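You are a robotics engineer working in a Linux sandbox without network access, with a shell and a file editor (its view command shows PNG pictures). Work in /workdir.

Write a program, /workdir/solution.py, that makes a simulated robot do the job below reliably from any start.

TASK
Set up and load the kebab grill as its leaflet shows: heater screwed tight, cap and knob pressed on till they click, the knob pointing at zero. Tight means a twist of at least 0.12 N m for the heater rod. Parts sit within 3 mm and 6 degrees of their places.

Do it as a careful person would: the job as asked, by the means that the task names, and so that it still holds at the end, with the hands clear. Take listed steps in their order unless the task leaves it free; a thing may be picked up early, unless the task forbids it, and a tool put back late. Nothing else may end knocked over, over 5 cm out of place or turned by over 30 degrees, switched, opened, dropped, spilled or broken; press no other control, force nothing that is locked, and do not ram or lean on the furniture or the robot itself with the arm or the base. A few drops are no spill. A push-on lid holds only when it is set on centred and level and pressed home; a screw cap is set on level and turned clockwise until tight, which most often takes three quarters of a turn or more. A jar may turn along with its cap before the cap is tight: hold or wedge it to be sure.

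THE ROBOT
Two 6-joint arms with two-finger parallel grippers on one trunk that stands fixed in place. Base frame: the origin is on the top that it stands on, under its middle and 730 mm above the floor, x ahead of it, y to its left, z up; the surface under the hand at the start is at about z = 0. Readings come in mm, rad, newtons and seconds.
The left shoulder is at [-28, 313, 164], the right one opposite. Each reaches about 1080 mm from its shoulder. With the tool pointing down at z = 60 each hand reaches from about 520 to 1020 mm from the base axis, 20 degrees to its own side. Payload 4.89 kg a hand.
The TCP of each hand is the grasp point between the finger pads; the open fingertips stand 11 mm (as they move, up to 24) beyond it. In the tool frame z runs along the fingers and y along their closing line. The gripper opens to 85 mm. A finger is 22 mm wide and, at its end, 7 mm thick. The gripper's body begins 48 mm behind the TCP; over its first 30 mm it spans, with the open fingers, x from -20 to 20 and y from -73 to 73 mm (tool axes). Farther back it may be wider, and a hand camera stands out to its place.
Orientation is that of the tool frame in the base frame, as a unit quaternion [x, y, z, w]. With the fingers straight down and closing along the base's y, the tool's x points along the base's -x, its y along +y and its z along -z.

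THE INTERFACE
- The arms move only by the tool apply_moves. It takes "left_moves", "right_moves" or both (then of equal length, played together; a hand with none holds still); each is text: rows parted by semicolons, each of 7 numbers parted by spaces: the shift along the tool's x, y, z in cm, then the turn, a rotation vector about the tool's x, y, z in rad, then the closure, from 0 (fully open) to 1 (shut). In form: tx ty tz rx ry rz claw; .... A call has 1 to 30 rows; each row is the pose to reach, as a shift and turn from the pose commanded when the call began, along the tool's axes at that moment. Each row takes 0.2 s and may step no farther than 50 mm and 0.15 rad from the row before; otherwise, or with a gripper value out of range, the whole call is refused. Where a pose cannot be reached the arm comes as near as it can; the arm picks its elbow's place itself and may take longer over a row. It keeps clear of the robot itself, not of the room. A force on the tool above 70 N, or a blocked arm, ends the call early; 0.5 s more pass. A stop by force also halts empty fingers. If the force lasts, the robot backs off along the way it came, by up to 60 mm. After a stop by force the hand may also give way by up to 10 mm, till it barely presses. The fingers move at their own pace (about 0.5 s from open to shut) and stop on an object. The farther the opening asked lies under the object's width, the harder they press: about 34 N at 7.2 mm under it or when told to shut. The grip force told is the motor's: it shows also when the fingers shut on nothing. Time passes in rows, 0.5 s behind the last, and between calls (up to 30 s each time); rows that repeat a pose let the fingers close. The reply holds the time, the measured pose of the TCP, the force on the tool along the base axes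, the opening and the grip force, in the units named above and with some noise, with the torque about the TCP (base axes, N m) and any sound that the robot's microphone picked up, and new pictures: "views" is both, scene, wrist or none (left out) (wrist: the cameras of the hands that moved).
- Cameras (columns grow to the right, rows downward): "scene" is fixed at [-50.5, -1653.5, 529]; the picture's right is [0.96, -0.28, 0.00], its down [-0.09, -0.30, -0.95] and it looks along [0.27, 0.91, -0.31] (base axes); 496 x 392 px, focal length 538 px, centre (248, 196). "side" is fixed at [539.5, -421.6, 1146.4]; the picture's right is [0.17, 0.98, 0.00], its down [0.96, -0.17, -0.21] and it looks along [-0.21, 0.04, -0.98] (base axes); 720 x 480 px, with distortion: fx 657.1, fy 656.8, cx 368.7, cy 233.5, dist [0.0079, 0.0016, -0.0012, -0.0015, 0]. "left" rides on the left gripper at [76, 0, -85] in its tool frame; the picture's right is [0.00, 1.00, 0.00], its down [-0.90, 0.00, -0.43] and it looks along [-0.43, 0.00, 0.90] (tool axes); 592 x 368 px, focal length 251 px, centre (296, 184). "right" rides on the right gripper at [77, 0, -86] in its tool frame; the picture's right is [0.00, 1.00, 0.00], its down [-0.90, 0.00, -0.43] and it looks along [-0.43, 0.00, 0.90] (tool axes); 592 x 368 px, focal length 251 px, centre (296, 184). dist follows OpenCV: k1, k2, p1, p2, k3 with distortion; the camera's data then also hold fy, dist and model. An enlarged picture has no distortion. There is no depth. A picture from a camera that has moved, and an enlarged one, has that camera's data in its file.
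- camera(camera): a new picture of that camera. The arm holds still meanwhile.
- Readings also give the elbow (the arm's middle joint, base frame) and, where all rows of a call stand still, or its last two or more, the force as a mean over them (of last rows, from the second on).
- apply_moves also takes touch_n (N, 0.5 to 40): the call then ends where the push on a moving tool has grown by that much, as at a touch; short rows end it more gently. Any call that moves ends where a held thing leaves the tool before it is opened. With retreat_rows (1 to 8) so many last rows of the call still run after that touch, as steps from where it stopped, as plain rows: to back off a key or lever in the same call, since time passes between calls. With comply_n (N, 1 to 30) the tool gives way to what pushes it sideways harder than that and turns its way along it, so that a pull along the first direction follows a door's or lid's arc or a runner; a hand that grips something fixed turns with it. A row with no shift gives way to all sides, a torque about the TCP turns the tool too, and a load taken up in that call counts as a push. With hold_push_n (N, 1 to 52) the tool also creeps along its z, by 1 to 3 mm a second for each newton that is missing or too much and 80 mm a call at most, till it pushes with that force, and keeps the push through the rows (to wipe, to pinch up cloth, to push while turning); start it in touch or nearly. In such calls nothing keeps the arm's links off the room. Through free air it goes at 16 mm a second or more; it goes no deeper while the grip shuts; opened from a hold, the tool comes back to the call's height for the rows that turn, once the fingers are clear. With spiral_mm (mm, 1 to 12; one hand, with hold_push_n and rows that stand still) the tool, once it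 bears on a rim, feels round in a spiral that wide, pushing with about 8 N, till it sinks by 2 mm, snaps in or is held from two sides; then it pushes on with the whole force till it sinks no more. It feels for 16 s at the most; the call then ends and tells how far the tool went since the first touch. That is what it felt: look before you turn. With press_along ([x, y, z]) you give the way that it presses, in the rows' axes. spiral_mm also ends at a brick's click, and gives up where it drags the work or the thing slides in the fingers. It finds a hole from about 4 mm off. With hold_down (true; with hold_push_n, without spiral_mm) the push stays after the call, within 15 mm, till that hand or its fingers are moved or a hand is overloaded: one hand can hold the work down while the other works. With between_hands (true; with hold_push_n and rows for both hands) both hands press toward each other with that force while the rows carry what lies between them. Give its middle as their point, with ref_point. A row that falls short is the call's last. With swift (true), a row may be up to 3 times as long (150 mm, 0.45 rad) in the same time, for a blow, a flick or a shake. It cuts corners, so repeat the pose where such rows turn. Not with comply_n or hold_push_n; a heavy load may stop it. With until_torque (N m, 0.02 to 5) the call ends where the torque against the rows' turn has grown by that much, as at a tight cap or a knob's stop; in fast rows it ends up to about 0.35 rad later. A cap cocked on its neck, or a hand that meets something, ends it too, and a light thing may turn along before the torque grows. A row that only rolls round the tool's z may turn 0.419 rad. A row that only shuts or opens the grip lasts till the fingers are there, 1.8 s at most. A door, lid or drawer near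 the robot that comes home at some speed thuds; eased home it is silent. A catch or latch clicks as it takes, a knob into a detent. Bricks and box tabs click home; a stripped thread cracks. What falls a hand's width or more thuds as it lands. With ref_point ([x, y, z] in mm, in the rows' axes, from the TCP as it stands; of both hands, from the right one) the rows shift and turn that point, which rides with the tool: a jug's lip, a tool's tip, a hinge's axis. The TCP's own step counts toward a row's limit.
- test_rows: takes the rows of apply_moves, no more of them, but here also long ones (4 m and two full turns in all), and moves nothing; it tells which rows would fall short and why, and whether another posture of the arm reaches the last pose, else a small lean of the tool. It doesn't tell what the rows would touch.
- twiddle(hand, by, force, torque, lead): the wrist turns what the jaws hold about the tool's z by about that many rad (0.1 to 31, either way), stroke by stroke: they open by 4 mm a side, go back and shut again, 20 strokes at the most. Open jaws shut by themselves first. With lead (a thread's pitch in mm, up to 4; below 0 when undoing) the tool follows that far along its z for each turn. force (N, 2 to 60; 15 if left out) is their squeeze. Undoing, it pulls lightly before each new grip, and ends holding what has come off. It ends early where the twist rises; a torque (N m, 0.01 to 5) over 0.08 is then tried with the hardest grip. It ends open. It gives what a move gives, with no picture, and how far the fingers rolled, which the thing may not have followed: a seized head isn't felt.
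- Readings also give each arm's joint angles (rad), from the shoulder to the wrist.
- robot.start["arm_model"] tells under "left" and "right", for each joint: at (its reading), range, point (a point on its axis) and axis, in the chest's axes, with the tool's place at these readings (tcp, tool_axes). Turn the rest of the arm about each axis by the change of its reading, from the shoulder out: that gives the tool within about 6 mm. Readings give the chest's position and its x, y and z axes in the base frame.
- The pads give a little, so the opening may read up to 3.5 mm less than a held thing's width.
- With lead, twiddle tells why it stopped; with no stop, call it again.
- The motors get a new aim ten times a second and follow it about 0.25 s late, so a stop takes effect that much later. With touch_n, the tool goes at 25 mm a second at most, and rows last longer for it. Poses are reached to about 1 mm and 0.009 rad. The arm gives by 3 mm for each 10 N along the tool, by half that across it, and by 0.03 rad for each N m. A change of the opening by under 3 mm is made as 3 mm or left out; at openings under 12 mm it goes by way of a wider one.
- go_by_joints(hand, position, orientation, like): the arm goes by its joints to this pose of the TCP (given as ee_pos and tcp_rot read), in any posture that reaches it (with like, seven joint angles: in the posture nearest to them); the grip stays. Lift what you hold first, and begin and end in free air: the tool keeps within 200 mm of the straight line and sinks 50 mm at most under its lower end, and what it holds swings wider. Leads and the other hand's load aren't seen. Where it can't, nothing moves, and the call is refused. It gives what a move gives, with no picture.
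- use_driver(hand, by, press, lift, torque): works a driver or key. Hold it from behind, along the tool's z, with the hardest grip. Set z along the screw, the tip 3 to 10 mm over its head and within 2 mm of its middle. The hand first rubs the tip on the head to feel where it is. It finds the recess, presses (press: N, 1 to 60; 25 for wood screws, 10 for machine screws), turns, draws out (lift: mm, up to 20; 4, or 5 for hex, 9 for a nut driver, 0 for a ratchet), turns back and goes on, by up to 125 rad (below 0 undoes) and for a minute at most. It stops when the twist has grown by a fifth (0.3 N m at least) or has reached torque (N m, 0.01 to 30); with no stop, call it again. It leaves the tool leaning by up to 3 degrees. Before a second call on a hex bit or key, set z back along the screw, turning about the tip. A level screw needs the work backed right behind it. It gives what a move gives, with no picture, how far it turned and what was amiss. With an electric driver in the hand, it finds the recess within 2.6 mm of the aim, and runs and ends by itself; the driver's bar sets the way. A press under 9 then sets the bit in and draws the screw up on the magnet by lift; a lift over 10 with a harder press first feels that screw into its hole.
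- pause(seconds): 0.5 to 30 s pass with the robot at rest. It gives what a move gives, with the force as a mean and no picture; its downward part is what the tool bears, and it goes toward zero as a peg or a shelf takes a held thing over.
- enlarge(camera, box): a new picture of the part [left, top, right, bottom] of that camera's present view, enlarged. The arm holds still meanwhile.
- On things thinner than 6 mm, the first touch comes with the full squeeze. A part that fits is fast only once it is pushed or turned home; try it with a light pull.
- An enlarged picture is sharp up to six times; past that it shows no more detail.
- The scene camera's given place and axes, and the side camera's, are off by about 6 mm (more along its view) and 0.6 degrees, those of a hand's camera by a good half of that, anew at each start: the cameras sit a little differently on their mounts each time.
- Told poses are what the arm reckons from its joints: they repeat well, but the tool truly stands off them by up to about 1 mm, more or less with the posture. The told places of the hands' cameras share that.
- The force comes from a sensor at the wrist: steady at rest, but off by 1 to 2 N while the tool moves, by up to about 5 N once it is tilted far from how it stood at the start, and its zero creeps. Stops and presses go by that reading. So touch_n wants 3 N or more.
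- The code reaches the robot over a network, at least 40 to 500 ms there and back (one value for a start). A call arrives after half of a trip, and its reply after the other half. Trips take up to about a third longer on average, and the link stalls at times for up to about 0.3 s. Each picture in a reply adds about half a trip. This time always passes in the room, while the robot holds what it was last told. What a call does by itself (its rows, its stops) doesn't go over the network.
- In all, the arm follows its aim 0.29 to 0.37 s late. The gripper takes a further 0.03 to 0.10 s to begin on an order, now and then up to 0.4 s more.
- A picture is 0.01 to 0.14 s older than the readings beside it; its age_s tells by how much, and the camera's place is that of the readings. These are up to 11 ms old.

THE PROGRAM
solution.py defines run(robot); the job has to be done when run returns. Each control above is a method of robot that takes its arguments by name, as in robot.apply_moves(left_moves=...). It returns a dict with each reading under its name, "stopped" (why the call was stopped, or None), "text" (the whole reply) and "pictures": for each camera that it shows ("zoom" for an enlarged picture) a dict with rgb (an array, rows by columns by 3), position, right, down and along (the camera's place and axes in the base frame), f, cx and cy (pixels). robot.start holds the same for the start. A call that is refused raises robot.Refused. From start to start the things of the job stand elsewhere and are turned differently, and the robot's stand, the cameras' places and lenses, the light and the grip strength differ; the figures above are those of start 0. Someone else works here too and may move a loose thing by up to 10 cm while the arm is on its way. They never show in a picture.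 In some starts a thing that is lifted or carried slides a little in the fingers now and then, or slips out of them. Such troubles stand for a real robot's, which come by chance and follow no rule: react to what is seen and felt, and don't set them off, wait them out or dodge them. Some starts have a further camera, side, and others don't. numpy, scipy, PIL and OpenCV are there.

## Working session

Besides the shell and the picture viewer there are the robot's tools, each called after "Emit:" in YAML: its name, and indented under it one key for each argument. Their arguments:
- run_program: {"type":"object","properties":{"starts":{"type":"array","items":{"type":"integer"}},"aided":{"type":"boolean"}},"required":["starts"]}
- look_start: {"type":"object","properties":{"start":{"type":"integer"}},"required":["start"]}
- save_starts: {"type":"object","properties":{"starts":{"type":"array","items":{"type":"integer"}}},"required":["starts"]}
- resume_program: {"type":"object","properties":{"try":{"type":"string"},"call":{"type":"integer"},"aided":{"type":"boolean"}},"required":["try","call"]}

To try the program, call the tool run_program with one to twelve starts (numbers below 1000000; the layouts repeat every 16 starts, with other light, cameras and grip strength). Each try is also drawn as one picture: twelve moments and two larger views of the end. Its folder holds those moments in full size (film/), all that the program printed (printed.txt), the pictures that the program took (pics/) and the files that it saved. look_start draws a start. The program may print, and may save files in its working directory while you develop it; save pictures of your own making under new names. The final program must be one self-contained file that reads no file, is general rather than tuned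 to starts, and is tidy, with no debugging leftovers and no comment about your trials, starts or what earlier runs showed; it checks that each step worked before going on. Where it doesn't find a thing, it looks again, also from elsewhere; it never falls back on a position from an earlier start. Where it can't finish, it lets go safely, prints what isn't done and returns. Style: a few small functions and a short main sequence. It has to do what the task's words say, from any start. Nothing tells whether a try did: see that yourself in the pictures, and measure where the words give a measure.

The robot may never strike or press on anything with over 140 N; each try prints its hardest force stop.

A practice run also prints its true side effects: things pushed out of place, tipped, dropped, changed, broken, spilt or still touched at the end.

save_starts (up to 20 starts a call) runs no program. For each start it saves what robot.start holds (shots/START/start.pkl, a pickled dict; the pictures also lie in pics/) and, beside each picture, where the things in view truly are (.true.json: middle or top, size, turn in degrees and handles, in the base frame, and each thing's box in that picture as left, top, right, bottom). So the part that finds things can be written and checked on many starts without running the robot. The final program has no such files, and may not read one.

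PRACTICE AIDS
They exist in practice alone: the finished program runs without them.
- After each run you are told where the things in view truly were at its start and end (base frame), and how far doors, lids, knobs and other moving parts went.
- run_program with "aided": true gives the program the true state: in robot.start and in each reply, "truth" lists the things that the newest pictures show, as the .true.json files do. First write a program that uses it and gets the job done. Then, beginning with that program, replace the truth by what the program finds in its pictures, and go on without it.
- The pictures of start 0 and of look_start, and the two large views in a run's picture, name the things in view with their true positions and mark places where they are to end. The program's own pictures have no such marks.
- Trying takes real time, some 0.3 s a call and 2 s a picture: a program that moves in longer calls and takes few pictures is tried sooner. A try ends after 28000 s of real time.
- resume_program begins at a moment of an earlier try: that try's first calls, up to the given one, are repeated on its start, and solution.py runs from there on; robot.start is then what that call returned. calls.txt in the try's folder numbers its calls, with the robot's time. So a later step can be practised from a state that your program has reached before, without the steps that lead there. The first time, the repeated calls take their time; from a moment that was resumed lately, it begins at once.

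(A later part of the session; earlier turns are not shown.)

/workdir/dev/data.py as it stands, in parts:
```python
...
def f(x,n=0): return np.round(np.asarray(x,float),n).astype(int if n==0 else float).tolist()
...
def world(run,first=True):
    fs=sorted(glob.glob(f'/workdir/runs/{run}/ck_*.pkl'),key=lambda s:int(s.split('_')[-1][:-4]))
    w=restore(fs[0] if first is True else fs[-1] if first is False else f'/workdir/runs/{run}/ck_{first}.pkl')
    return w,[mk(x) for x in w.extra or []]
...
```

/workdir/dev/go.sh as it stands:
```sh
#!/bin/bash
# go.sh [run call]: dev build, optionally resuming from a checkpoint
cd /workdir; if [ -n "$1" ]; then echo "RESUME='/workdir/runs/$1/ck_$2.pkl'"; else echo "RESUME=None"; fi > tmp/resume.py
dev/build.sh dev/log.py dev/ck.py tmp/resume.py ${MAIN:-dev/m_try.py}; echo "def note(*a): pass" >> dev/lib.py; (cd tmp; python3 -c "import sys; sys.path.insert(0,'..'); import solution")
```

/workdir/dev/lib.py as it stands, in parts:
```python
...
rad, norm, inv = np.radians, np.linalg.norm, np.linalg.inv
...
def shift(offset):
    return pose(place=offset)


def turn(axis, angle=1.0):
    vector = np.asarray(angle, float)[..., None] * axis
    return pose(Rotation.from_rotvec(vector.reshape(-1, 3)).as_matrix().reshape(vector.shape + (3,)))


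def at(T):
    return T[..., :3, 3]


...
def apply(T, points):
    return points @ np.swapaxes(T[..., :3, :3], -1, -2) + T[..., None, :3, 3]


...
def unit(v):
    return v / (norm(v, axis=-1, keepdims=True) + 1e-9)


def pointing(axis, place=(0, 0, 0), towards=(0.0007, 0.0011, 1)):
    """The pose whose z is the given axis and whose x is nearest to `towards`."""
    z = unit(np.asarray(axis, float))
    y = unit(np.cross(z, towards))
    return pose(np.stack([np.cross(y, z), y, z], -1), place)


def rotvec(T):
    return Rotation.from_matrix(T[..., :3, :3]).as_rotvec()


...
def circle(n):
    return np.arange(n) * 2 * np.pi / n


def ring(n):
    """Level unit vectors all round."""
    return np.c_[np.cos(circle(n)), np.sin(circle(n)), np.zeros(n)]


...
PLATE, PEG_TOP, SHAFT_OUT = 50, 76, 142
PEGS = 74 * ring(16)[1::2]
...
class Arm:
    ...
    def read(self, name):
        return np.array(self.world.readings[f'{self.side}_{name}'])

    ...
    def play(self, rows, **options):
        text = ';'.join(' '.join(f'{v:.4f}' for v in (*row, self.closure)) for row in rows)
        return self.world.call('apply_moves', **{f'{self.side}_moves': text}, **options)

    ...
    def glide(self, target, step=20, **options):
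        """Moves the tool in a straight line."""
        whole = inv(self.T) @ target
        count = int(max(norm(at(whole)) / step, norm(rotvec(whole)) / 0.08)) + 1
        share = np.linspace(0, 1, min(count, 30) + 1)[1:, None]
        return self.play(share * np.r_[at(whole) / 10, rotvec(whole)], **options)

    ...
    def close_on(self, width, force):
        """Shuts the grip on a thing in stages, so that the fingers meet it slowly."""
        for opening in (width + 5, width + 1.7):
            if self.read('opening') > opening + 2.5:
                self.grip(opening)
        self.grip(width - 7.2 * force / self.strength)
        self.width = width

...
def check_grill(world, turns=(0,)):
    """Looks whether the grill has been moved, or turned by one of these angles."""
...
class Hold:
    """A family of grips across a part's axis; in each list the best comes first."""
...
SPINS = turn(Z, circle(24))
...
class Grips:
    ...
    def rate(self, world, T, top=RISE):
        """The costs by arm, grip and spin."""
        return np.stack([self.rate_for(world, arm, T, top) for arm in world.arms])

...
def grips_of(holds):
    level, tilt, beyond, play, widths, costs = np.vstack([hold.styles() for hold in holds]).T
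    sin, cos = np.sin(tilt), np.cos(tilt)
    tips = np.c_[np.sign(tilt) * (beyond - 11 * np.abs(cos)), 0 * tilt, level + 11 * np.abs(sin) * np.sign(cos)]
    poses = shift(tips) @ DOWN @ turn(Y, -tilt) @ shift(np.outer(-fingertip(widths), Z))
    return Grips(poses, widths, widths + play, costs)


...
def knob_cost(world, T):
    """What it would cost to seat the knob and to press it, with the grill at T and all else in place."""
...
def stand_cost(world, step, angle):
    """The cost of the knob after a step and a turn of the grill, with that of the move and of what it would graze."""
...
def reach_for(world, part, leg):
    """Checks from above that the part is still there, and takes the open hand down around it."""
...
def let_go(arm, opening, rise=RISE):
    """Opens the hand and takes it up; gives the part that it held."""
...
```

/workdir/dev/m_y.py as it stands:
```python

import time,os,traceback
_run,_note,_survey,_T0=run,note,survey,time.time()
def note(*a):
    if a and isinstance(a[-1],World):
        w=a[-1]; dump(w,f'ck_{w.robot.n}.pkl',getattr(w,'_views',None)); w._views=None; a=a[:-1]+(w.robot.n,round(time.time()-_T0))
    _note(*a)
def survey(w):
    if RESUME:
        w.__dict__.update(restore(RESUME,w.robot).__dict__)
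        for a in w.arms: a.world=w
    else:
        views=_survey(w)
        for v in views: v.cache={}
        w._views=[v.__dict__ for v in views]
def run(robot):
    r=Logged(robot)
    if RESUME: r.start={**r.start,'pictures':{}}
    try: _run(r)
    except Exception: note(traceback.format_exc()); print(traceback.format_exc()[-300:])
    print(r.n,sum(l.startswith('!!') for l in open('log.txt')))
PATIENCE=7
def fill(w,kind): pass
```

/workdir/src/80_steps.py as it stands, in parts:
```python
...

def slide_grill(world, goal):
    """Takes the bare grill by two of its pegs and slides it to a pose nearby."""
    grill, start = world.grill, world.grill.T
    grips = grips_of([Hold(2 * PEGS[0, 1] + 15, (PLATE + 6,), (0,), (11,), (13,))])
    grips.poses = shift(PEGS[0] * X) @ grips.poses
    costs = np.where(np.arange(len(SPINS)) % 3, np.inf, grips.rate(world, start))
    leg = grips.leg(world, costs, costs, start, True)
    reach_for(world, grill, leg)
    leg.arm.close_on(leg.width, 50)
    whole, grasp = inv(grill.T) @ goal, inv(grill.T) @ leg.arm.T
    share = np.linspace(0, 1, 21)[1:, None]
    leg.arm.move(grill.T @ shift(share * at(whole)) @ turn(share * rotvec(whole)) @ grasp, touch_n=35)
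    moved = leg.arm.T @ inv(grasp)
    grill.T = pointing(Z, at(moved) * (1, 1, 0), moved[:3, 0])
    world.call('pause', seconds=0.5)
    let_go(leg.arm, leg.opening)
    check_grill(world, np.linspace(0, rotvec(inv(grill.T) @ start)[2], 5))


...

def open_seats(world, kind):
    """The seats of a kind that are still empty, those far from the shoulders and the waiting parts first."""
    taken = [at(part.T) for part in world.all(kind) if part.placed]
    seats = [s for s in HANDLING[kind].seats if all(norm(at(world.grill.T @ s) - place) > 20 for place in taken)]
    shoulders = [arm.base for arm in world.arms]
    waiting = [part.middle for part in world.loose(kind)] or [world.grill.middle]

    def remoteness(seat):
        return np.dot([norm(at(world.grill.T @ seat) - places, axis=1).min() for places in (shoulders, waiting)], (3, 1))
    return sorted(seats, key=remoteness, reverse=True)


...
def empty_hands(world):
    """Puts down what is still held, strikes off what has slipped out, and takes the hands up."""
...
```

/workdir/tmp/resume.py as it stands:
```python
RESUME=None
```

Emit:
run_program:
  starts: [24,19]

```text
start 24: the program ran to its end; ended at 365 s after 160 calls; force stops 0; side effects: none; picture: runs/041_start24/film.png
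truly, at the start (base frame, mm): grill base middle [292.0, -445.0, 38.0], turned -90.0 degrees; drip cup middle [103.0, -239.0, 9.0], turned 168.0 degrees; lamb skewer middle [389.0, -619.0, 15.0], turned 105.0 degrees; drip cup middle [277.0, -281.0, 19.0], turned 131.0 degrees; lamb skewer middle [322.0, -673.0, 21.0], turned 94.0 degrees; drip cup middle [180.0, -184.0, 19.0], turned 87.0 degrees; lamb skewer middle [122.0, -681.0, 15.0], turned 160.0 degrees; drip cup middle [263.0, -204.0, 19.0], turned 90.0 degrees; lamb skewer middle [318.0, -609.0, 21.0], turned -90.0 degrees; drip cup middle [47.0, -129.0, 9.0], turned -80.0 degrees; lamb skewer middle [351.0, -770.0, 15.0], turned -10.0 degrees; drip cup middle [262.0, -78.0, 19.0], turned 152.0 degrees; lamb skewer middle [228.0, -773.0, 42.0], turned 145.0 degrees; drip cup middle [187.0, -61.0, 19.0], turned 90.0 degrees; lamb skewer middle [104.0, -539.0, 15.0], turned 81.0 degrees; drip cup middle [367.0, 36.0, 9.0], turned -140.0 degrees
truly, at the end (base frame, mm): grill base middle [295.0, -440.0, 38.0], turned -97.0 degrees; drip cup middle [103.0, -239.0, 9.0], turned 168.0 degrees; lamb skewer middle [389.0, -619.0, 15.0], turned 105.0 degrees; drip cup middle [277.0, -281.0, 19.0], turned 131.0 degrees; lamb skewer middle [322.0, -673.0, 21.0], turned 94.0 degrees; drip cup middle [180.0, -184.0, 19.0], turned 87.0 degrees; lamb skewer middle [122.0, -681.0, 15.0], turned 160.0 degrees; drip cup middle [263.0, -204.0, 19.0], turned 90.0 degrees; lamb skewer middle [318.0, -609.0, 21.0], turned -93.0 degrees; drip cup middle [47.0, -129.0, 9.0], turned -80.0 degrees; lamb skewer middle [351.0, -770.0, 15.0], turned -10.0 degrees; drip cup middle [262.0, -78.0, 19.0], turned 152.0 degrees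; lamb skewer middle [228.0, -773.0, 42.0], turned 145.0 degrees; drip cup middle [187.0, -61.0, 19.0], turned 90.0 degrees; lamb skewer middle [104.0, -539.0, 15.0], turned 81.0 degrees; drip cup middle [367.0, 36.0, 9.0], turned -140.0 degrees
Not in place: 1 x heater, 1 x tube, 1 x cap, 8 x cup, 8 x skewer, 1 x knob.
160 0

start 19: the program ran to its end; ended at 346 s after 161 calls; force stops 0; side effects: none; picture: runs/041_start19/film.png
truly, at the start (base frame, mm): grill base middle [342.0, -495.0, 38.0], turned -90.0 degrees; drip cup middle [237.0, -325.0, 19.0], turned 90.0 degrees; lamb skewer middle [165.0, -597.0, 16.0], turned 65.0 degrees; drip cup middle [313.0, -325.0, 19.0], turned 90.0 degrees; lamb skewer middle [482.0, -733.0, 15.0], turned -18.0 degrees; drip cup middle [94.0, -279.0, 9.0], turned -2.0 degrees; lamb skewer middle [153.0, -748.0, 15.0], turned -66.0 degrees; drip cup middle [328.0, -233.0, 19.0], turned -152.0 degrees; lamb skewer middle [307.0, -764.0, 25.0], turned -91.0 degrees; drip cup middle [227.0, -196.0, 19.0], turned -97.0 degrees; lamb skewer middle [200.0, -936.0, 16.0], turned 121.0 degrees; drip cup middle [62.0, -164.0, 9.0], turned -47.0 degrees; lamb skewer middle [373.0, -709.0, 21.0], turned -96.0 degrees; drip cup middle [307.0, -119.0, 19.0], turned -96.0 degrees; lamb skewer middle [166.0, -539.0, 15.0], turned -111.0 degrees; drip cup middle [403.0, -16.0, 9.0], turned 111.0 degrees
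truly, at the end (base frame, mm): grill base middle [344.0, -500.0, 38.0], turned -105.0 degrees; drip cup middle [237.0, -325.0, 19.0], turned 90.0 degrees; lamb skewer middle [165.0, -597.0, 16.0], turned 65.0 degrees; drip cup middle [313.0, -325.0, 19.0], turned 90.0 degrees; lamb skewer middle [482.0, -733.0, 15.0], turned -18.0 degrees; drip cup middle [94.0, -279.0, 9.0], turned -2.0 degrees; lamb skewer middle [153.0, -748.0, 15.0], turned -66.0 degrees; drip cup middle [328.0, -233.0, 19.0], turned -152.0 degrees; lamb skewer middle [307.0, -764.0, 25.0], turned -91.0 degrees; drip cup middle [227.0, -196.0, 19.0], turned -97.0 degrees; lamb skewer middle [200.0, -936.0, 16.0], turned 121.0 degrees; drip cup middle [62.0, -164.0, 9.0], turned -47.0 degrees; lamb skewer middle [373.0, -709.0, 21.0], turned -96.0 degrees; drip cup middle [307.0, -119.0, 19.0], turned -96.0 degrees; lamb skewer middle [166.0, -539.0, 15.0], turned -111.0 degrees; drip cup middle [403.0, -16.0, 9.0], turned 111.0 degrees
Not in place: 1 x heater, 1 x tube, 1 x cap, 8 x cup, 8 x skewer, 1 x knob.
161 0
```

```bash
cd /workdir; for r in 041_start24 041_start19; do sed -n '/^knob cost/,$p' runs/$r/log.txt | grep -v "^#" | cut -c1-200 | tr '\n' ';'; echo; sed -n '/^knob cost/,$p' runs/$r/log.txt | grep -B2 -A2 "touch_n': 35" | grep -v pause | sed -E 's/q=\[[^]]*\]//; s/apply_moves//' | cut -c1-290; done
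```

```text
knob cost inf;stand [14.14, 14.14, 0.0] -24.0 2.53 4.35;check grill 0.4 [-0.12, 0.53, 0.0];grill 0.49 [-13.76, -15.15, 0.0] 18.89;check grill 0.37 [-0.06, 0.89, 0.0];grill 0.49 [-12.57, -13.89, 0.0] 18.56;check grill 0.38 [0.04, 1.07, 0.0];grill 0.5 [-12.31, -13.5, 0.0] 17.64;check grill 0.37 [0.31, 0.99, 0.0];grill 0.51 [-13.34, -12.01, 0.0] 16.88;== stand [2.28, 0.49, -0.0] [0.0, 0.0, -7.62] 159 377;
#99  right  rows=1 last=[0.00 0.00 0.00 0.00 0.00 0.00 0.14] t=247.0 p=[393.1, -444.9, 70.9]  F=[0.0, -0.8, 0.9] M=[0.08, 0.0, -0.01] o=73.5 g=0.1 | 
#100  right  rows=1 last=[0.00 0.00 0.00 0.00 0.00 0.00 0.26] t=248.3 p=[393.3, -445.0, 71.1]  F=[1.9, -2.5, 1.3] M=[0.46, 0.08, 0.33] o=72.3 g=51.6 | 
#101  right {'touch_n': 35} rows=20 last=[-0.81 -1.41 -0.00 -0.00 0.00 0.42 0.26] t=253.7 p=[402.5, -459.7, 72.0]  F=[-0.2, -0.2, 0.7] M=[0.03, -0.03, 0.0] o=63.9 g=0.1 | stopped in row 20 (right hand): the held thing left the tool; the commanded pose is now the measured one
#103  right  rows=1 last=[0.00 0.00 0.00 0.00 0.00 0.00 0.00] t=256.0 p=[402.5, -459.6, 71.9]  F=[0.0, -0.3, 0.7] M=[0.04, -0.01, 0.0] o=84.9 g=0.0 | 
--
#116  right  rows=1 last=[0.00 0.00 0.00 0.00 0.00 0.00 0.14] t=278.9 p=[395.7, -451.4, 71.9]  F=[0.0, 0.1, 0.7] M=[-0.14, 0.04, -0.01] o=74.1 g=0.5 | 
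#117  right  rows=1 last=[0.00 0.00 0.00 0.00 0.00 0.00 0.26] t=280.1 p=[395.9, -451.5, 71.9]  F=[2.1, -0.4, -0.1] M=[-0.74, -0.12, 0.16] o=72.3 g=50.5 | 
#118  right {'touch_n': 35} rows=20 last=[-0.67 -0.65 0.00 0.00 -0.00 0.32 0.26] t=285.5 p=[402.4, -459.6, 72.4]  F=[0.6, 0.4, 0.5] M=[-0.05, 0.1, 0.0] o=63.6 g=0.0 | stopped in row 20 (right hand): the held thing left the tool; the commanded pose is now the measured one
#120  right  rows=1 last=[0.00 0.00 0.00 0.00 0.00 0.00 0.00] t=287.8 p=[402.5, -459.6, 72.5]  F=[0.7, 0.5, 0.4] M=[-0.06, 0.11, 0.0] o=84.9 g=0.0 | 
--
#133  right  rows=1 last=[0.00 0.00 0.00 0.00 0.00 0.00 0.14] t=310.2 p=[396.1, -451.3, 71.5]  F=[-0.3, 0.0, 1.4] M=[-0.01, -0.05, 0.01] o=73.5 g=0.3 | 
#134  right  rows=1 last=[0.00 0.00 0.00 0.00 0.00 0.00 0.26] t=311.4 p=[396.3, -451.3, 71.6]  F=[0.2, -2.4, 0.6] M=[0.72, -0.06, 0.28] o=72.3 g=51.5 | 
#135  right {'touch_n': 35} rows=20 last=[-0.71 -0.69 0.01 0.00 0.00 0.31 0.26] t=316.1 p=[402.4, -458.9, 71.2]  F=[1.1, -1.1, 0.5] M=[0.0, 0.04, -0.03] o=63.3 g=0.0 | stopped in row 20 (right hand): the held thing left the tool; the commanded pose is now the measured one
#137  right  rows=1 last=[0.00 0.00 0.00 0.00 0.00 0.00 0.00] t=318.4 p=[402.4, -459.1, 71.1]  F=[-0.1, 0.2, 0.9] M=[-0.02, 0.01, 0.01] o=85.2 g=0.1 | 
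--
#150  right  rows=1 last=[0.00 0.00 0.00 0.00 0.00 0.00 0.14] t=341.5 p=[395.2, -451.1, 71.5]  F=[0.1, -1.9, 0.6] M=[0.04, 0.07, 0.0] o=73.2 g=1.2 | 
#151  right  rows=1 last=[0.00 0.00 0.00 0.00 0.00 0.00 0.26] t=342.6 p=[395.4, -451.2, 71.4]  F=[-0.1, -2.9, 1.7] M=[0.91, -0.1, 0.23] o=72.3 g=47.8 | 
#152  right {'touch_n': 35} rows=20 last=[-0.74 -0.69 0.00 0.00 -0.00 0.30 0.26] t=347.9 p=[403.2, -461.0, 72.2]  F=[0.0, 0.2, 0.2] M=[-0.03, 0.03, -0.01] o=61.2 g=0.2 | stopped in row 20 (right hand): the held thing left the tool; the commanded pose is now the measured one
#154  right  rows=1 last=[0.00 0.00 0.00 0.00 0.00 0.00 0.00] t=350.2 p=[403.1, -461.0, 72.0]  F=[0.0, 0.1, 0.2] M=[-0.01, 0.03, 0.0] o=85.2 g=0.1 | 
knob cost 7.34;stand [0.0, 0.0, 0.0] -24.0 2.45 3.29;check grill 0.33 [0.22, 0.16, 0.0];grill 0.33 [-0.57, -12.36, 0.0] 9.95;check grill 0.32 [0.33, -0.6, 0.0];grill 0.34 [0.09, -12.04, 0.0] 9.74;check grill 0.33 [0.16, -0.61, 0.0];grill 0.33 [1.4, -11.79, 0.0] 8.23;check grill 0.33 [-0.1, 0.45, 0.0];grill 0.35 [0.7, -10.67, 0.0] 8.75;== stand [-0.25, -13.01, 0.0] [0.0, 0.0, -14.51] 159 359;
#99  right  rows=1 last=[0.00 0.00 0.00 0.00 0.00 0.00 0.14] t=232.3 p=[443.7, -495.5, 71.5]  F=[0.0, 0.8, 1.2] M=[0.1, -0.01, 0.01] o=73.6 g=0.9 | 
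#100  right  rows=1 last=[0.00 0.00 0.00 0.00 0.00 0.00 0.34] t=233.4 p=[443.8, -495.3, 71.4]  F=[0.1, -0.2, 1.4] M=[0.7, -0.04, 0.1] o=72.4 g=28.6 | 
#101  right {'touch_n': 35} rows=20 last=[0.60 -2.79 -0.01 -0.00 -0.00 0.42 0.34] t=238.1 p=[438.1, -523.1, 70.8]  F=[2.7, 1.6, -0.2] M=[-0.12, 0.14, 0.02] o=71.6 g=28.8 | 
#103  right  rows=1 last=[0.00 0.00 0.00 0.00 0.00 0.00 0.00] t=240.3 p=[438.1, -523.6, 70.9]  F=[-0.2, -0.8, 0.0] M=[0.12, 0.0, 0.0] o=85.2 g=0.0 | 
--
#116  right  rows=1 last=[0.00 0.00 0.00 0.00 0.00 0.00 0.14] t=262.4 p=[441.4, -524.8, 71.7]  F=[0.5, -0.8, 0.5] M=[0.11, 0.07, 0.0] o=73.2 g=0.2 | 
#117  right  rows=1 last=[0.00 0.00 0.00 0.00 0.00 0.00 0.34] t=263.6 p=[441.4, -524.7, 71.7]  F=[0.9, -0.2, 0.6] M=[-0.04, 0.1, -0.26] o=72.4 g=29.4 | 
#118  right {'touch_n': 35} rows=20 last=[0.42 0.07 0.00 -0.00 0.00 0.18 0.34] t=268.3 p=[437.6, -523.1, 71.9]  F=[-0.2, -3.4, 2.8] M=[0.09, 0.02, 0.32] o=71.6 g=29.2 | 
#120  right  rows=1 last=[0.00 0.00 0.00 0.00 0.00 0.00 0.00] t=270.5 p=[437.2, -523.1, 70.9]  F=[0.2, -1.3, -0.3] M=[0.2, 0.02, 0.01] o=85.2 g=0.1 | 
--
#133  right  rows=1 last=[0.00 0.00 0.00 0.00 0.00 0.00 0.14] t=292.6 p=[441.8, -525.2, 71.2]  F=[0.2, -0.7, 0.3] M=[0.11, 0.01, 0.01] o=73.2 g=0.1 | 
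#134  right  rows=1 last=[0.00 0.00 0.00 0.00 0.00 0.00 0.34] t=293.7 p=[441.9, -525.0, 71.1]  F=[1.0, 1.4, 0.5] M=[-0.47, 0.1, -0.32] o=72.4 g=28.9 | 
#135  right {'touch_n': 35} rows=20 last=[0.42 0.06 0.00 0.00 0.00 0.18 0.34] t=298.5 p=[437.4, -523.6, 71.4]  F=[0.5, -3.7, 1.3] M=[0.21, 0.0, 0.36] o=71.6 g=28.7 | 
#137  right  rows=1 last=[0.00 0.00 0.00 0.00 0.00 0.00 0.00] t=300.7 p=[437.2, -523.4, 71.3]  F=[0.2, -1.1, 0.5] M=[0.18, 0.01, 0.01] o=85.2 g=0.0 | 
--
#150  right  rows=1 last=[0.00 0.00 0.00 0.00 0.00 0.00 0.14] t=321.9 p=[441.9, -525.7, 71.5]  F=[0.1, -0.6, 0.4] M=[0.09, 0.01, 0.0] o=73.2 g=0.1 | 
#151  right  rows=1 last=[0.00 0.00 0.00 0.00 0.00 0.00 0.34] t=323.1 p=[442.0, -525.6, 71.5]  F=[1.3, 0.6, 0.5] M=[-0.4, 0.17, -0.27] o=72.4 g=28.6 | 
#152  right {'touch_n': 35} rows=20 last=[0.42 0.13 -0.00 0.00 -0.00 0.16 0.34] t=327.8 p=[437.8, -524.4, 71.8]  F=[2.4, -4.2, 1.2] M=[0.17, 0.02, 0.28] o=71.6 g=29.0 | 
#154  right  rows=1 last=[0.00 0.00 0.00 0.00 0.00 0.00 0.00] t=330.0 p=[437.0, -523.3, 71.9]  F=[0.9, -0.6, 0.5] M=[0.09, 0.12, -0.01] o=85.2 g=0.0 | 
```

```bash
cd /workdir; python3 - <<'E'
s=open('src/80_steps.py').read()
a=s.index('def slide_grill'); b=s.index('def open_seats')
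s=s[:a]+'''def drag_grill(world, goal):
    """Takes the bare grill by the peg that has the longest way to go, and drags that one to its place."""
    grill, move = world.grill, inv(world.grill.T) @ goal
    peg, way = max(zip(PEGS, apply(move, PEGS) - PEGS), key=lambda pair: norm(pair[1]))
    grips = grips_of([Hold(15, (PLATE + 6,), (0,), (11,))] * 2)
    grips.poses = pointing(Z, peg, np.cross(way, Z)) @ turn(Z, circle(2)) @ grips.poses
    costs = np.where(np.arange(len(SPINS)) > 0, np.inf, grips.rate(world, grill.T))
    leg = grips.leg(world, costs, costs, grill.T, True)
    reach_for(world, grill, leg)
    leg.arm.close_on(leg.width, 20)
    leg.arm.glide(grill.T @ shift(way) @ leg.grip, 2, touch_n=25)
    let_go(leg.arm, leg.opening)
    check_grill(world, np.linspace(0, rotvec(move)[2], 5))


def make_room(world):
    """Turns and shifts the grill a little, if it stands so that no hand could get at the knob once it is loaded."""
    T = world.grill.T
    note('knob cost', knob_cost(world, T))
    if knob_cost(world, T) < 6.5:
        return
    moves = product([0 * Z, *20 * ring(8)], rad([0, 12, -12, 19, -19, 24, -24]))
    step, angle = min(moves, key=lambda move: stand_cost(world, *move))
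    goal = shift(step) @ T @ turn(Z, angle)
    note('stand', step, np.degrees(angle), knob_cost(world, goal), stand_cost(world, step, angle))
    for _ in range(7):
        try:
            if norm(apply(world.grill.T - goal, PEGS), axis=1).max() > 5:
                drag_grill(world, goal)
        except Trouble as trouble:
            note('!!', world.robot.n, trouble)
            empty_hands(world)
            check_grill(world, np.linspace(0, rotvec(inv(world.grill.T) @ goal)[2], 5))
    note('== stand', at(world.grill.T) - at(T), np.degrees(rotvec(inv(T) @ world.grill.T)), knob_cost(world, world.grill.T), world)


'''+s[b:]
open('src/80_steps.py','w').write(s)
E
MAIN=dev/m_y.py dev/go.sh
```

```text
(no output)
```

Emit:
run_program:
  starts: [24,19]

```text
start 24: the program ran to its end; ended at 257 s after 112 calls; force stops 0; side effects: none; picture: runs/042_start24/film.png
truly, at the start (base frame, mm): grill base middle [292.0, -445.0, 38.0], turned -90.0 degrees; drip cup middle [103.0, -239.0, 9.0], turned 168.0 degrees; lamb skewer middle [389.0, -619.0, 15.0], turned 105.0 degrees; drip cup middle [277.0, -281.0, 19.0], turned 131.0 degrees; lamb skewer middle [322.0, -673.0, 21.0], turned 94.0 degrees; drip cup middle [180.0, -184.0, 19.0], turned 87.0 degrees; lamb skewer middle [122.0, -681.0, 15.0], turned 160.0 degrees; drip cup middle [263.0, -204.0, 19.0], turned 90.0 degrees; lamb skewer middle [318.0, -609.0, 21.0], turned -90.0 degrees; drip cup middle [47.0, -129.0, 9.0], turned -80.0 degrees; lamb skewer middle [351.0, -770.0, 15.0], turned -10.0 degrees; drip cup middle [262.0, -78.0, 19.0], turned 152.0 degrees; lamb skewer middle [228.0, -773.0, 42.0], turned 145.0 degrees; drip cup middle [187.0, -61.0, 19.0],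 turned 90.0 degrees; lamb skewer middle [104.0, -539.0, 15.0], turned 81.0 degrees; drip cup middle [367.0, 36.0, 9.0], turned -140.0 degrees
truly, at the end (base frame, mm): grill base middle [292.0, -445.0, 38.0], turned -90.0 degrees; drip cup middle [103.0, -239.0, 9.0], turned 168.0 degrees; lamb skewer middle [389.0, -619.0, 15.0], turned 105.0 degrees; drip cup middle [277.0, -281.0, 19.0], turned 131.0 degrees; lamb skewer middle [322.0, -673.0, 21.0], turned 94.0 degrees; drip cup middle [180.0, -184.0, 19.0], turned 87.0 degrees; lamb skewer middle [122.0, -681.0, 15.0], turned 160.0 degrees; drip cup middle [263.0, -204.0, 19.0], turned 90.0 degrees; lamb skewer middle [318.0, -609.0, 21.0], turned -90.0 degrees; drip cup middle [47.0, -129.0, 9.0], turned -80.0 degrees; lamb skewer middle [351.0, -770.0, 15.0], turned -10.0 degrees; drip cup middle [262.0, -78.0, 19.0], turned 152.0 degrees; lamb skewer middle [228.0, -773.0, 42.0], turned 145.0 degrees; drip cup middle [187.0, -61.0, 19.0], turned 90.0 degrees; lamb skewer middle [104.0, -539.0, 15.0], turned 81.0 degrees; drip cup middle [367.0, 36.0, 9.0], turned -140.0 degrees
Not in place: 1 x heater, 1 x tube, 1 x cap, 8 x cup, 8 x skewer, 1 x knob.
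112 7

start 19: the program ran to its end; ended at 286 s after 124 calls; force stops 0; side effects: none; picture: runs/042_start19/film.png
truly, at the start (base frame, mm): grill base middle [342.0, -495.0, 38.0], turned -90.0 degrees; drip cup middle [237.0, -325.0, 19.0], turned 90.0 degrees; lamb skewer middle [165.0, -597.0, 16.0], turned 65.0 degrees; drip cup middle [313.0, -325.0, 19.0], turned 90.0 degrees; lamb skewer middle [482.0, -733.0, 15.0], turned -18.0 degrees; drip cup middle [94.0, -279.0, 9.0], turned -2.0 degrees; lamb skewer middle [153.0, -748.0, 15.0], turned -66.0 degrees; drip cup middle [328.0, -233.0, 19.0], turned -152.0 degrees; lamb skewer middle [307.0, -764.0, 25.0], turned -91.0 degrees; drip cup middle [227.0, -196.0, 19.0], turned -97.0 degrees; lamb skewer middle [200.0, -936.0, 16.0], turned 121.0 degrees; drip cup middle [62.0, -164.0, 9.0], turned -47.0 degrees; lamb skewer middle [373.0, -709.0, 21.0], turned -96.0 degrees; drip cup middle [307.0, -119.0, 19.0], turned -96.0 degrees; lamb skewer middle [166.0, -539.0, 15.0], turned -111.0 degrees; drip cup middle [403.0, -16.0, 9.0], turned 111.0 degrees
truly, at the end (base frame, mm): grill base middle [345.0, -485.0, 38.0], turned -112.0 degrees; drip cup middle [237.0, -325.0, 19.0], turned 90.0 degrees; lamb skewer middle [165.0, -597.0, 16.0], turned 65.0 degrees; drip cup middle [313.0, -325.0, 19.0], turned 90.0 degrees; lamb skewer middle [482.0, -733.0, 15.0], turned -18.0 degrees; drip cup middle [94.0, -279.0, 9.0], turned -2.0 degrees; lamb skewer middle [153.0, -748.0, 15.0], turned -66.0 degrees; drip cup middle [328.0, -233.0, 19.0], turned -152.0 degrees; lamb skewer middle [307.0, -764.0, 25.0], turned -91.0 degrees; drip cup middle [227.0, -196.0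, 19.0], turned -97.0 degrees; lamb skewer middle [200.0, -936.0, 16.0], turned 121.0 degrees; drip cup middle [62.0, -164.0, 9.0], turned -47.0 degrees; lamb skewer middle [373.0, -709.0, 21.0], turned -96.0 degrees; drip cup middle [307.0, -119.0, 19.0], turned -96.0 degrees; lamb skewer middle [166.0, -539.0, 15.0], turned -111.0 degrees; drip cup middle [403.0, -16.0, 9.0], turned 111.0 degrees
Not in place: 1 x heater, 1 x tube, 1 x cap, 8 x cup, 8 x skewer, 1 x knob.
124 0
```

```bash
cd /workdir; for r in 042_start24 042_start19; do sed -n '/^knob cost/,$p' runs/$r/log.txt | grep -v "^#" | cut -c1-200 | tr '\n' ';'; echo; sed -n '/^knob cost/,$p' runs/$r/log.txt | grep -B1 "touch_n': 25" | grep -v pause | sed -E 's/q=\[[^]]*\]//; s/apply_moves//' | cut -c1-290; done
```

```text
knob cost inf;stand [0.0, 20.0, 0.0] -24.0 3.56 6.24;!! 88 the grill is out of reach;grill 0.47 [-0.12, -0.77, 0.0] 0.13;!! 92 the grill is out of reach;grill 0.46 [0.09, -0.52, 0.0] 0.19;!! 95 the grill is out of reach;grill 0.45 [0.21, -0.69, 0.0] 0.15;!! 98 the grill is out of reach;grill 0.45 [-0.24, -0.46, 0.0] 0.19;!! 101 the grill is out of reach;grill 0.45 [-0.29, -0.38, 0.0] 0.25;!! 104 the grill is out of reach;grill 0.47 [0.11, -0.5, 0.0] 0.2;!! 107 the grill is out of reach;grill 0.46 [-0.21, -0.36, 0.0] 0.17;== stand [0.0, 0.0, 0.0] [0.0, 0.0, 0.0] inf 110 271;
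knob cost 7.32;stand [0.0, 0.0, 0.0] -24.0 2.45 3.29;check grill 0.37 [-0.47, -0.04, 0.0];grill 0.38 [12.31, -10.45, 0.0] -11.73;check grill 0.47 [1.03, 0.33, 0.0];grill 0.36 [-12.77, 7.21, 0.0] -10.73;== stand [0.1, -2.94, 0.0] [0.0, 0.0, -22.47] 2.6 123 289;
#100  right  rows=1 last=[0.00 0.00 0.00 0.00 0.00 0.00 0.90] t=232.9 p=[403.0, -427.1, 79.6]  F=[-0.9, 0.2, 0.1] M=[0.26, 0.18, 0.02] o=15.6 g=18.1 | 
#101  right {'touch_n': 25} rows=16 last=[0.01 -3.11 -0.02 0.00 -0.00 0.00 0.90] t=236.8 p=[428.3, -445.0, 78.9]  F=[-2.8, 2.8, 0.1] M=[0.11, -0.02, 0.02] o=14.8 g=28.0 | 
--
#116  right  rows=1 last=[0.00 0.00 0.00 0.00 0.00 0.00 0.90] t=265.7 p=[346.4, -566.4, 79.1]  F=[-1.4, 2.2, -0.4] M=[0.06, 0.04, 0.03] o=15.2 g=25.4 | 
#117  right {'touch_n': 25} rows=16 last=[-0.03 -3.10 -0.06 -0.00 0.00 -0.00 0.90] t=269.6 p=[323.5, -549.6, 79.9]  F=[2.4, -6.6, -0.2] M=[0.07, 0.0, -0.21] o=15.2 g=24.9 | 
```

```bash
cd /workdir; python3 - <<'E'
s=open('src/80_steps.py').read()
a=s.index('def drag_grill'); b=s.index('    reach_for(world, grill, leg)')
s=s[:a]+'''def peg_leg(world, peg, way):
    """The best grip on one of the grill's pegs that closes along a way, both in the grill's frame."""
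    grips, T = grips_of([Hold(15, (PLATE + 6,), (0, 15, -15, 30, -30), (11,))] * 2), world.grill.T
    grips.poses = pointing(Z, peg, np.cross(way, Z)) @ turn(Z, np.repeat(circle(2), 5)) @ grips.poses
    costs = np.where(np.arange(len(SPINS)) > 0, np.inf, grips.rate(world, T))
    return grips.leg(world, costs, costs, T @ shift(way), True)


def drag_grill(world, goal):
    """Takes the bare grill by the peg that has the longest way to go, and drags that one to its place."""
    grill, move = world.grill, inv(world.grill.T) @ goal
    legs = [peg_leg(world, peg, way) for peg, way in zip(PEGS, apply(move, PEGS) - PEGS)]
    leg = min(legs, key=lambda leg: leg.cost - norm(at(leg.goal) - at(grill.T)))
'''+s[b:]
s=s.replace("leg.arm.glide(grill.T @ shift(way) @ leg.grip, 2, touch_n=25)","leg.arm.glide(leg.goal @ leg.grip, 2, touch_n=25)")
open('src/80_steps.py','w').write(s)
E
dev/go.sh; cat > dev/_a.py <<'E'
from why import *
w,_=world('042_start24',False); T=w.grill.T; goal=shift([0,20,0])@T@turn(Z,rad(-24))
for it in range(6):
    move=inv(w.grill.T)@goal; ways=apply(move,PEGS)-PEGS
    legs=[peg_leg(w,p,d) for p,d in zip(PEGS,ways)]
    k=int(np.argmin([l.cost-norm(d) for l,d in zip(legs,ways)]))
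    print(f(norm(ways,axis=1)),[round(float(l.cost),1) for l in legs],k)
    p=PEGS[k]; d=ways[k]; n=unit(d); m=np.cross(p,n)[2]; s=norm(d)/(1+m*m/75**2)
    w.grill.T=w.grill.T@shift(n*s)@turn(Z,s*m/75**2); print('  ',f(at(w.grill.T)-at(T)),np.degrees(rotvec(inv(T)@w.grill.T))[2].round(1))
E
cd dev; python3 _a.py
```

```text
[12, 25, 40, 49, 51, 45, 34, 18] [2.9, 2.2, 2.6, 5.6, 5.4, 4.8, 3.6, 2.8] 4
   [-3, 26, 0] -19.3
[13, 13, 11, 7, 3, 3, 7, 11] [3.0, 2.5, 2.0, 2.3, 3.1, 5.2, 4.3, 3.3] 1
   [1, 21, 0] -24.2
[1, 1, 1, 2, 1, 1, 1, 1] [2.8, 2.3, 2.0, 2.6, 6.2, 5.1, 4.3, 3.3] 2
   [0, 20, 0] -23.7
[1, 1, 0, 0, 0, 0, 1, 1] [2.9, 2.6, 2.2, 2.3, 3.0, 4.9, 4.4, 3.3] 2
   [0, 20, 0] -23.8
[0, 0, 0, 0, 0, 1, 1, 1] [2.9, 2.4, 2.0, 2.3, 3.0, 4.5, 4.4, 3.3] 2
   [0, 20, 0] -23.8
[0, 0, 0, 0, 0, 1, 1, 1] [2.9, 2.5, 2.2, 2.9, 3.2, 4.5, 4.4, 3.3] 2
   [0, 20, 0] -23.8
```

Emit:
run_program:
  starts: [24,23,28,29,30,31]

```text
start 24: the program ran to its end; ended at 2341 s after 1053 calls; force stops 0; side effects: none; picture: runs/043_start24/film.png
truly, at the start (base frame, mm): grill base middle [292.0, -445.0, 38.0], turned -90.0 degrees; drip cup middle [103.0, -239.0, 9.0], turned 168.0 degrees; lamb skewer middle [389.0, -619.0, 15.0], turned 105.0 degrees; drip cup middle [277.0, -281.0, 19.0], turned 131.0 degrees; lamb skewer middle [322.0, -673.0, 21.0], turned 94.0 degrees; drip cup middle [180.0, -184.0, 19.0], turned 87.0 degrees; lamb skewer middle [122.0, -681.0, 15.0], turned 160.0 degrees; drip cup middle [263.0, -204.0, 19.0], turned 90.0 degrees; lamb skewer middle [318.0, -609.0, 21.0], turned -90.0 degrees; drip cup middle [47.0, -129.0, 9.0], turned -80.0 degrees; lamb skewer middle [351.0, -770.0, 15.0], turned -10.0 degrees; drip cup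 middle [262.0, -78.0, 19.0], turned 152.0 degrees; lamb skewer middle [228.0, -773.0, 42.0], turned 145.0 degrees; drip cup middle [187.0, -61.0, 19.0], turned 90.0 degrees; lamb skewer middle [104.0, -539.0, 15.0], turned 81.0 degrees; drip cup middle [367.0, 36.0, 9.0], turned -140.0 degrees
truly, at the end (base frame, mm): grill base middle [298.0, -412.0, 38.0], turned -114.0 degrees; drip cup middle [327.0, -499.0, 59.0], turned 88.0 degrees; lamb skewer middle [399.0, -422.0, 139.0], turned 156.0 degrees; drip cup middle [401.0, -426.0, 59.0], turned 82.0 degrees; lamb skewer middle [378.0, -482.0, 139.0], turned 157.0 degrees; drip cup middle [381.0, -373.0, 59.0], turned 86.0 degrees; lamb skewer middle [325.0, -494.0, 139.0], turned 36.0 degrees; drip cup middle [379.0, -478.0, 59.0], turned -128.0 degrees; lamb skewer middle [384.0, -371.0, 139.0], turned -102.0 degrees; drip cup middle [276.0, -372.0, 59.0], turned -13.0 degrees; lamb skewer middle [274.0, -368.0, 139.0], turned 21.0 degrees; drip cup middle [329.0, -351.0, 59.0], turned 55.0 degrees; lamb skewer middle [275.0, -473.0, 139.0], turned -45.0 degrees; drip cup middle [275.0, -476.0, 59.0], turned 36.0 degrees; lamb skewer middle [333.0, -348.0, 139.0], turned -10.0 degrees; drip cup middle [253.0, -423.0, 59.0], turned 48.0 degrees
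Stopped: no way to move the skewer.
Not in place: 1 x skewer, 1 x knob.
1053 8

start 23: the program ran to its end; ended at 2093 s after 737 calls; force stops 0; side effects: none; picture: runs/043_start23/film.png
truly, at the start (base frame, mm): grill base middle [349.0, -499.0, 38.0], turned -89.0 degrees; drip cup middle [237.0, -325.0, 19.0], turned 90.0 degrees; lamb skewer middle [162.0, -908.0, 15.0], turned -98.0 degrees; drip cup middle [332.0, -340.0, 19.0], turned 94.0 degrees; lamb skewer middle [225.0, -781.0, 29.0], turned 142.0 degrees; drip cup middle [333.0, -22.0, 9.0], turned 110.0 degrees; lamb skewer middle [365.0, -830.0, 15.0], turned 173.0 degrees; drip cup middle [317.0, -198.0, 19.0], turned -27.0 degrees; lamb skewer middle [176.0, -754.0, 32.0], turned 120.0 degrees; drip cup middle [528.0, -137.0, 9.0], turned -79.0 degrees; lamb skewer middle [361.0, -726.0, 21.0], turned -45.0 degrees; drip cup middle [460.0, -43.0, 9.0], turned -16.0 degrees; lamb skewer middle [118.0, -707.0, 15.0], turned 20.0 degrees; drip cup middle [211.0, -140.0, 19.0], turned 148.0 degrees; lamb skewer middle [430.0, -726.0, 15.0], turned -23.0 degrees; drip cup middle [333.0, -100.0, 19.0], turned -3.0 degrees
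truly, at the end (base frame, mm): grill base middle [451.0, -255.0, 62.0], turned 26.0 degrees; drip cup middle [237.0, -325.0, 19.0], turned 90.0 degrees; lamb skewer middle [162.0, -908.0, 15.0], turned -98.0 degrees; drip cup middle [332.0, -340.0, 19.0], turned 94.0 degrees; lamb skewer middle [225.0, -781.0, 29.0], turned 142.0 degrees; drip cup middle [333.0, -22.0, 9.0], turned 110.0 degrees; lamb skewer middle [365.0, -830.0, 15.0], turned 173.0 degrees; drip cup middle [317.0, -198.0, 19.0], turned -27.0 degrees; lamb skewer middle [176.0, -754.0, 32.0], turned 120.0 degrees; drip cup middle [528.0, -137.0, 9.0], turned -79.0 degrees; lamb skewer middle [361.0, -726.0, 21.0], turned -45.0 degrees; drip cup middle [460.0, -43.0, 9.0], turned -16.0 degrees; lamb skewer middle [118.0, -707.0, 15.0], turned 20.0 degrees; drip cup middle [211.0, -140.0, 19.0], turned 148.0 degrees; lamb skewer middle [430.0, -726.0, 15.0], turned -23.0 degrees; drip cup middle [333.0, -100.0, 19.0], turned -3.0 degrees
Stopped: a heater is not where it was seen.
Not in place: 1 x heater, 1 x tube, 1 x cap, 8 x cup, 8 x skewer, 1 x knob.
737 8

start 28: the program ran to its end; ended at 2378 s after 805 calls; force stops 0; side effects: none; picture: runs/043_start28/film.png
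truly, at the start (base frame, mm): grill base middle [342.0, 5.0, 38.0], turned -90.0 degrees; drip cup middle [268.0, 370.0, 19.0], turned -60.0 degrees; lamb skewer middle [100.0, -240.0, 15.0], turned 115.0 degrees; drip cup middle [313.0, 175.0, 19.0], turned 90.0 degrees; lamb skewer middle [382.0, -269.0, 15.0], turned 20.0 degrees; drip cup middle [237.0, 246.0, 19.0], turned 90.0 degrees; lamb skewer middle [352.0, -434.0, 15.0], turned -80.0 degrees; drip cup middle [74.0, 103.0, 9.0], turned -130.0 degrees; lamb skewer middle [162.0, -260.0, 15.0], turned 141.0 degrees; drip cup middle [156.0, 281.0, 9.0], turned 143.0 degrees; lamb skewer middle [392.0, -205.0, 15.0], turned -161.0 degrees; drip cup middle [620.0, 307.0, 9.0], turned -179.0 degrees; lamb skewer middle [171.0, -181.0, 20.0], turned -68.0 degrees; drip cup middle [47.0, 257.0, 9.0], turned -154.0 degrees; lamb skewer middle [467.0, -83.0, 15.0], turned -28.0 degrees; drip cup middle [471.0, 472.0, 9.0], turned -10.0 degrees
truly, at the end (base frame, mm): grill base middle [481.0, 215.0, 62.0], turned 126.0 degrees; drip cup middle [268.0, 370.0, 19.0], turned -60.0 degrees; lamb skewer middle [100.0, -240.0, 15.0], turned 115.0 degrees; drip cup middle [315.0, 154.0, 19.0], turned 84.0 degrees; lamb skewer middle [382.0, -269.0, 15.0], turned 20.0 degrees; drip cup middle [237.0, 240.0, 19.0], turned 91.0 degrees; lamb skewer middle [352.0, -434.0, 15.0], turned -80.0 degrees; drip cup middle [74.0, 103.0, 9.0], turned -130.0 degrees; lamb skewer middle [162.0, -260.0, 15.0], turned 141.0 degrees; drip cup middle [156.0, 281.0, 9.0], turned 143.0 degrees; lamb skewer middle [392.0, -205.0, 15.0], turned -161.0 degrees; drip cup middle [633.0, 306.0, 9.0], turned -176.0 degrees; lamb skewer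 middle [171.0, -181.0, 20.0], turned -68.0 degrees; drip cup middle [47.0, 257.0, 9.0], turned -154.0 degrees; lamb skewer middle [467.0, -83.0, 15.0], turned -28.0 degrees; drip cup middle [471.0, 472.0, 9.0], turned -10.0 degrees
Stopped: a heater is not where it was seen.
Not in place: 1 x heater, 1 x tube, 1 x cap, 8 x cup, 8 x skewer, 1 x knob.
805 8

start 29: the program ran to its end; ended at 2564 s after 1112 calls; force stops 0; side effects: none; picture: runs/043_start29/film.png
truly, at the start (base frame, mm): grill base middle [357.0, -391.0, 38.0], turned -89.0 degrees; drip cup middle [105.0, -84.0, 9.0], turned -33.0 degrees; lamb skewer middle [384.0, -603.0, 15.0], turned -177.0 degrees; drip cup middle [313.0, -225.0, 19.0], turned 90.0 degrees; lamb skewer middle [375.0, -810.0, 18.0], turned 144.0 degrees; drip cup middle [291.0, -153.0, 19.0], turned -91.0 degrees; lamb skewer middle [410.0, -705.0, 17.0], turned -61.0 degrees; drip cup middle [274.0, -68.0, 19.0], turned 71.0 degrees; lamb skewer middle [434.0, -575.0, 15.0], turned 32.0 degrees; drip cup middle [101.0, 5.0, 9.0], turned -110.0 degrees; lamb skewer middle [172.0, -462.0, 15.0], turned -6.0 degrees; drip cup middle [167.0, -324.0, 9.0], turned -81.0 degrees; lamb skewer middle [195.0, -646.0, 15.0], turned -19.0 degrees; drip cup middle [67.0, -260.0, 9.0], turned 157.0 degrees; lamb skewer middle [301.0, -622.0, 32.0], turned 142.0 degrees; drip cup middle [431.0, 62.0, 9.0], turned -125.0 degrees
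truly, at the end (base frame, mm): grill base middle [358.0, -391.0, 38.0], turned -89.0 degrees; drip cup middle [360.0, -323.0, 59.0], turned 169.0 degrees; lamb skewer middle [460.0, -415.0, 139.0], turned -137.0 degrees; drip cup middle [459.0, -417.0, 59.0], turned 16.0 degrees; lamb skewer middle [321.0, -361.0, 139.0], turned -3.0 degrees; drip cup middle [420.0, -458.0, 59.0], turned -3.0 degrees; lamb skewer middle [364.0, -323.0, 139.0], turned 32.0 degrees; drip cup middle [417.0, -322.0, 59.0], turned 2.0 degrees; lamb skewer middle [460.0, -358.0, 139.0], turned 2.0 degrees; drip cup middle [321.0, -365.0, 59.0], turned 48.0 degrees; lamb skewer middle [414.0, -319.0, 139.0], turned 31.0 degrees; drip cup middle [458.0, -361.0, 59.0], turned -48.0 degrees; lamb skewer middle [368.0, -460.0, 139.0], turned 46.0 degrees; drip cup middle [363.0, -459.0, 59.0], turned 33.0 degrees; lamb skewer middle [422.0, -462.0, 139.0], turned 112.0 degrees; drip cup middle [322.0, -420.0, 59.0], turned -118.0 degrees
The grill is set up and loaded.
1112 4

start 30: the program ran to its end; ended at 2372 s after 1098 calls; force stops 0; side effects: none; picture: runs/043_start30/film.png
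truly, at the start (base frame, mm): grill base middle [355.0, -16.0, 38.0], turned -86.0 degrees; drip cup middle [237.0, 175.0, 19.0], turned 90.0 degrees; lamb skewer middle [237.0, -199.0, 33.0], turned 13.0 degrees; drip cup middle [313.0, 175.0, 19.0], turned 90.0 degrees; lamb skewer middle [383.0, -350.0, 33.0], turned -24.0 degrees; drip cup middle [125.0, 181.0, 9.0], turned 54.0 degrees; lamb skewer middle [253.0, -360.0, 25.0], turned -102.0 degrees; drip cup middle [313.0, 246.0, 19.0], turned 90.0 degrees; lamb skewer middle [175.0, -198.0, 16.0], turned 48.0 degrees; drip cup middle [239.0, 285.0, 19.0], turned -177.0 degrees; lamb skewer middle [435.0, -372.0, 15.0], turned -142.0 degrees; drip cup middle [313.0, 318.0, 19.0], turned 90.0 degrees; lamb skewer middle [326.0, -471.0, 15.0], turned -107.0 degrees; drip cup middle [92.0, 296.0, 9.0], turned -28.0 degrees; lamb skewer middle [175.0, 29.0, 15.0], turned -55.0 degrees; drip cup middle [296.0, 418.0, 19.0], turned 157.0 degrees
truly, at the end (base frame, mm): grill base middle [353.0, -15.0, 38.0], turned -88.0 degrees; drip cup middle [453.0, 16.0, 59.0], turned -177.0 degrees; lamb skewer middle [457.0, -36.0, 139.0], turned -147.0 degrees; drip cup middle [455.0, -40.0, 59.0], turned -99.0 degrees; lamb skewer middle [357.0, 58.0, 139.0], turned -129.0 degrees; drip cup middle [412.0, 55.0, 59.0], turned 156.0 degrees; lamb skewer middle [419.0, -84.0, 139.0], turned 77.0 degrees; drip cup middle [417.0, -80.0, 59.0], turned 142.0 degrees; lamb skewer middle [413.0, 60.0, 139.0], turned 94.0 degrees; drip cup middle [317.0, 11.0, 59.0], turned 58.0 degrees; lamb skewer middle [318.0, 12.0, 139.0], turned 93.0 degrees; drip cup middle [361.0, -83.0, 59.0], turned 17.0 degrees; lamb skewer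 middle [321.0, -41.0, 139.0], turned 86.0 degrees; drip cup middle [356.0, 53.0, 59.0], turned -132.0 degrees; lamb skewer middle [456.0, 20.0, 139.0], turned -32.0 degrees; drip cup middle [319.0, -45.0, 59.0], turned 61.0 degrees
The grill is set up and loaded.
1098 4

start 31: the program ran to its end; ended at 590 s after 326 calls; force stops 0; side effects: none; picture: runs/043_start31/film.png
truly, at the start (base frame, mm): grill base middle [303.0, -296.0, 38.0], turned -89.0 degrees; drip cup middle [83.0, -185.0, 9.0], turned -78.0 degrees; lamb skewer middle [407.0, -591.0, 15.0], turned 81.0 degrees; drip cup middle [269.0, -109.0, 19.0], turned 171.0 degrees; lamb skewer middle [344.0, -522.0, 32.0], turned -2.0 degrees; drip cup middle [131.0, 15.0, 9.0], turned -151.0 degrees; lamb skewer middle [405.0, -639.0, 15.0], turned 61.0 degrees; drip cup middle [515.0, -24.0, 9.0], turned 2.0 degrees; lamb skewer middle [164.0, -661.0, 15.0], turned -50.0 degrees; drip cup middle [87.0, 126.0, 9.0], turned 44.0 degrees; lamb skewer middle [431.0, -557.0, 15.0], turned 84.0 degrees; drip cup middle [252.0, 22.0, 19.0], turned -2.0 degrees; lamb skewer middle [315.0, -735.0, 21.0], turned -148.0 degrees; drip cup middle [237.0, 89.0, 19.0], turned 90.0 degrees; lamb skewer middle [375.0, -743.0, 15.0], turned -3.0 degrees; drip cup middle [421.0, 179.0, 9.0], turned 161.0 degrees
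truly, at the end (base frame, mm): grill base middle [436.0, -101.0, 59.0], turned 28.0 degrees; drip cup middle [83.0, -185.0, 9.0], turned -78.0 degrees; lamb skewer middle [407.0, -591.0, 15.0], turned 81.0 degrees; drip cup middle [269.0, -109.0, 19.0], turned 171.0 degrees; lamb skewer middle [344.0, -522.0, 32.0], turned -2.0 degrees; drip cup middle [131.0, 15.0, 9.0], turned -151.0 degrees; lamb skewer middle [405.0, -639.0, 15.0], turned 61.0 degrees; drip cup middle [515.0, -24.0, 9.0], turned 2.0 degrees; lamb skewer middle [164.0, -661.0, 15.0], turned -50.0 degrees; drip cup middle [87.0, 126.0, 9.0], turned 44.0 degrees; lamb skewer middle [431.0, -557.0, 15.0], turned 84.0 degrees; drip cup middle [251.0, 22.0, 19.0], turned -2.0 degrees; lamb skewer middle [315.0, -735.0, 21.0], turned -148.0 degrees; drip cup middle [236.0, 89.0, 19.0], turned 90.0 degrees; lamb skewer middle [375.0, -743.0, 15.0], turned -3.0 degrees; drip cup middle [421.0, 179.0, 9.0], turned 161.0 degrees
Stopped: the heater is caught.
Not in place: 1 x heater, 1 x tube, 1 x cap, 8 x cup, 8 x skewer, 1 x knob.
326 8
```

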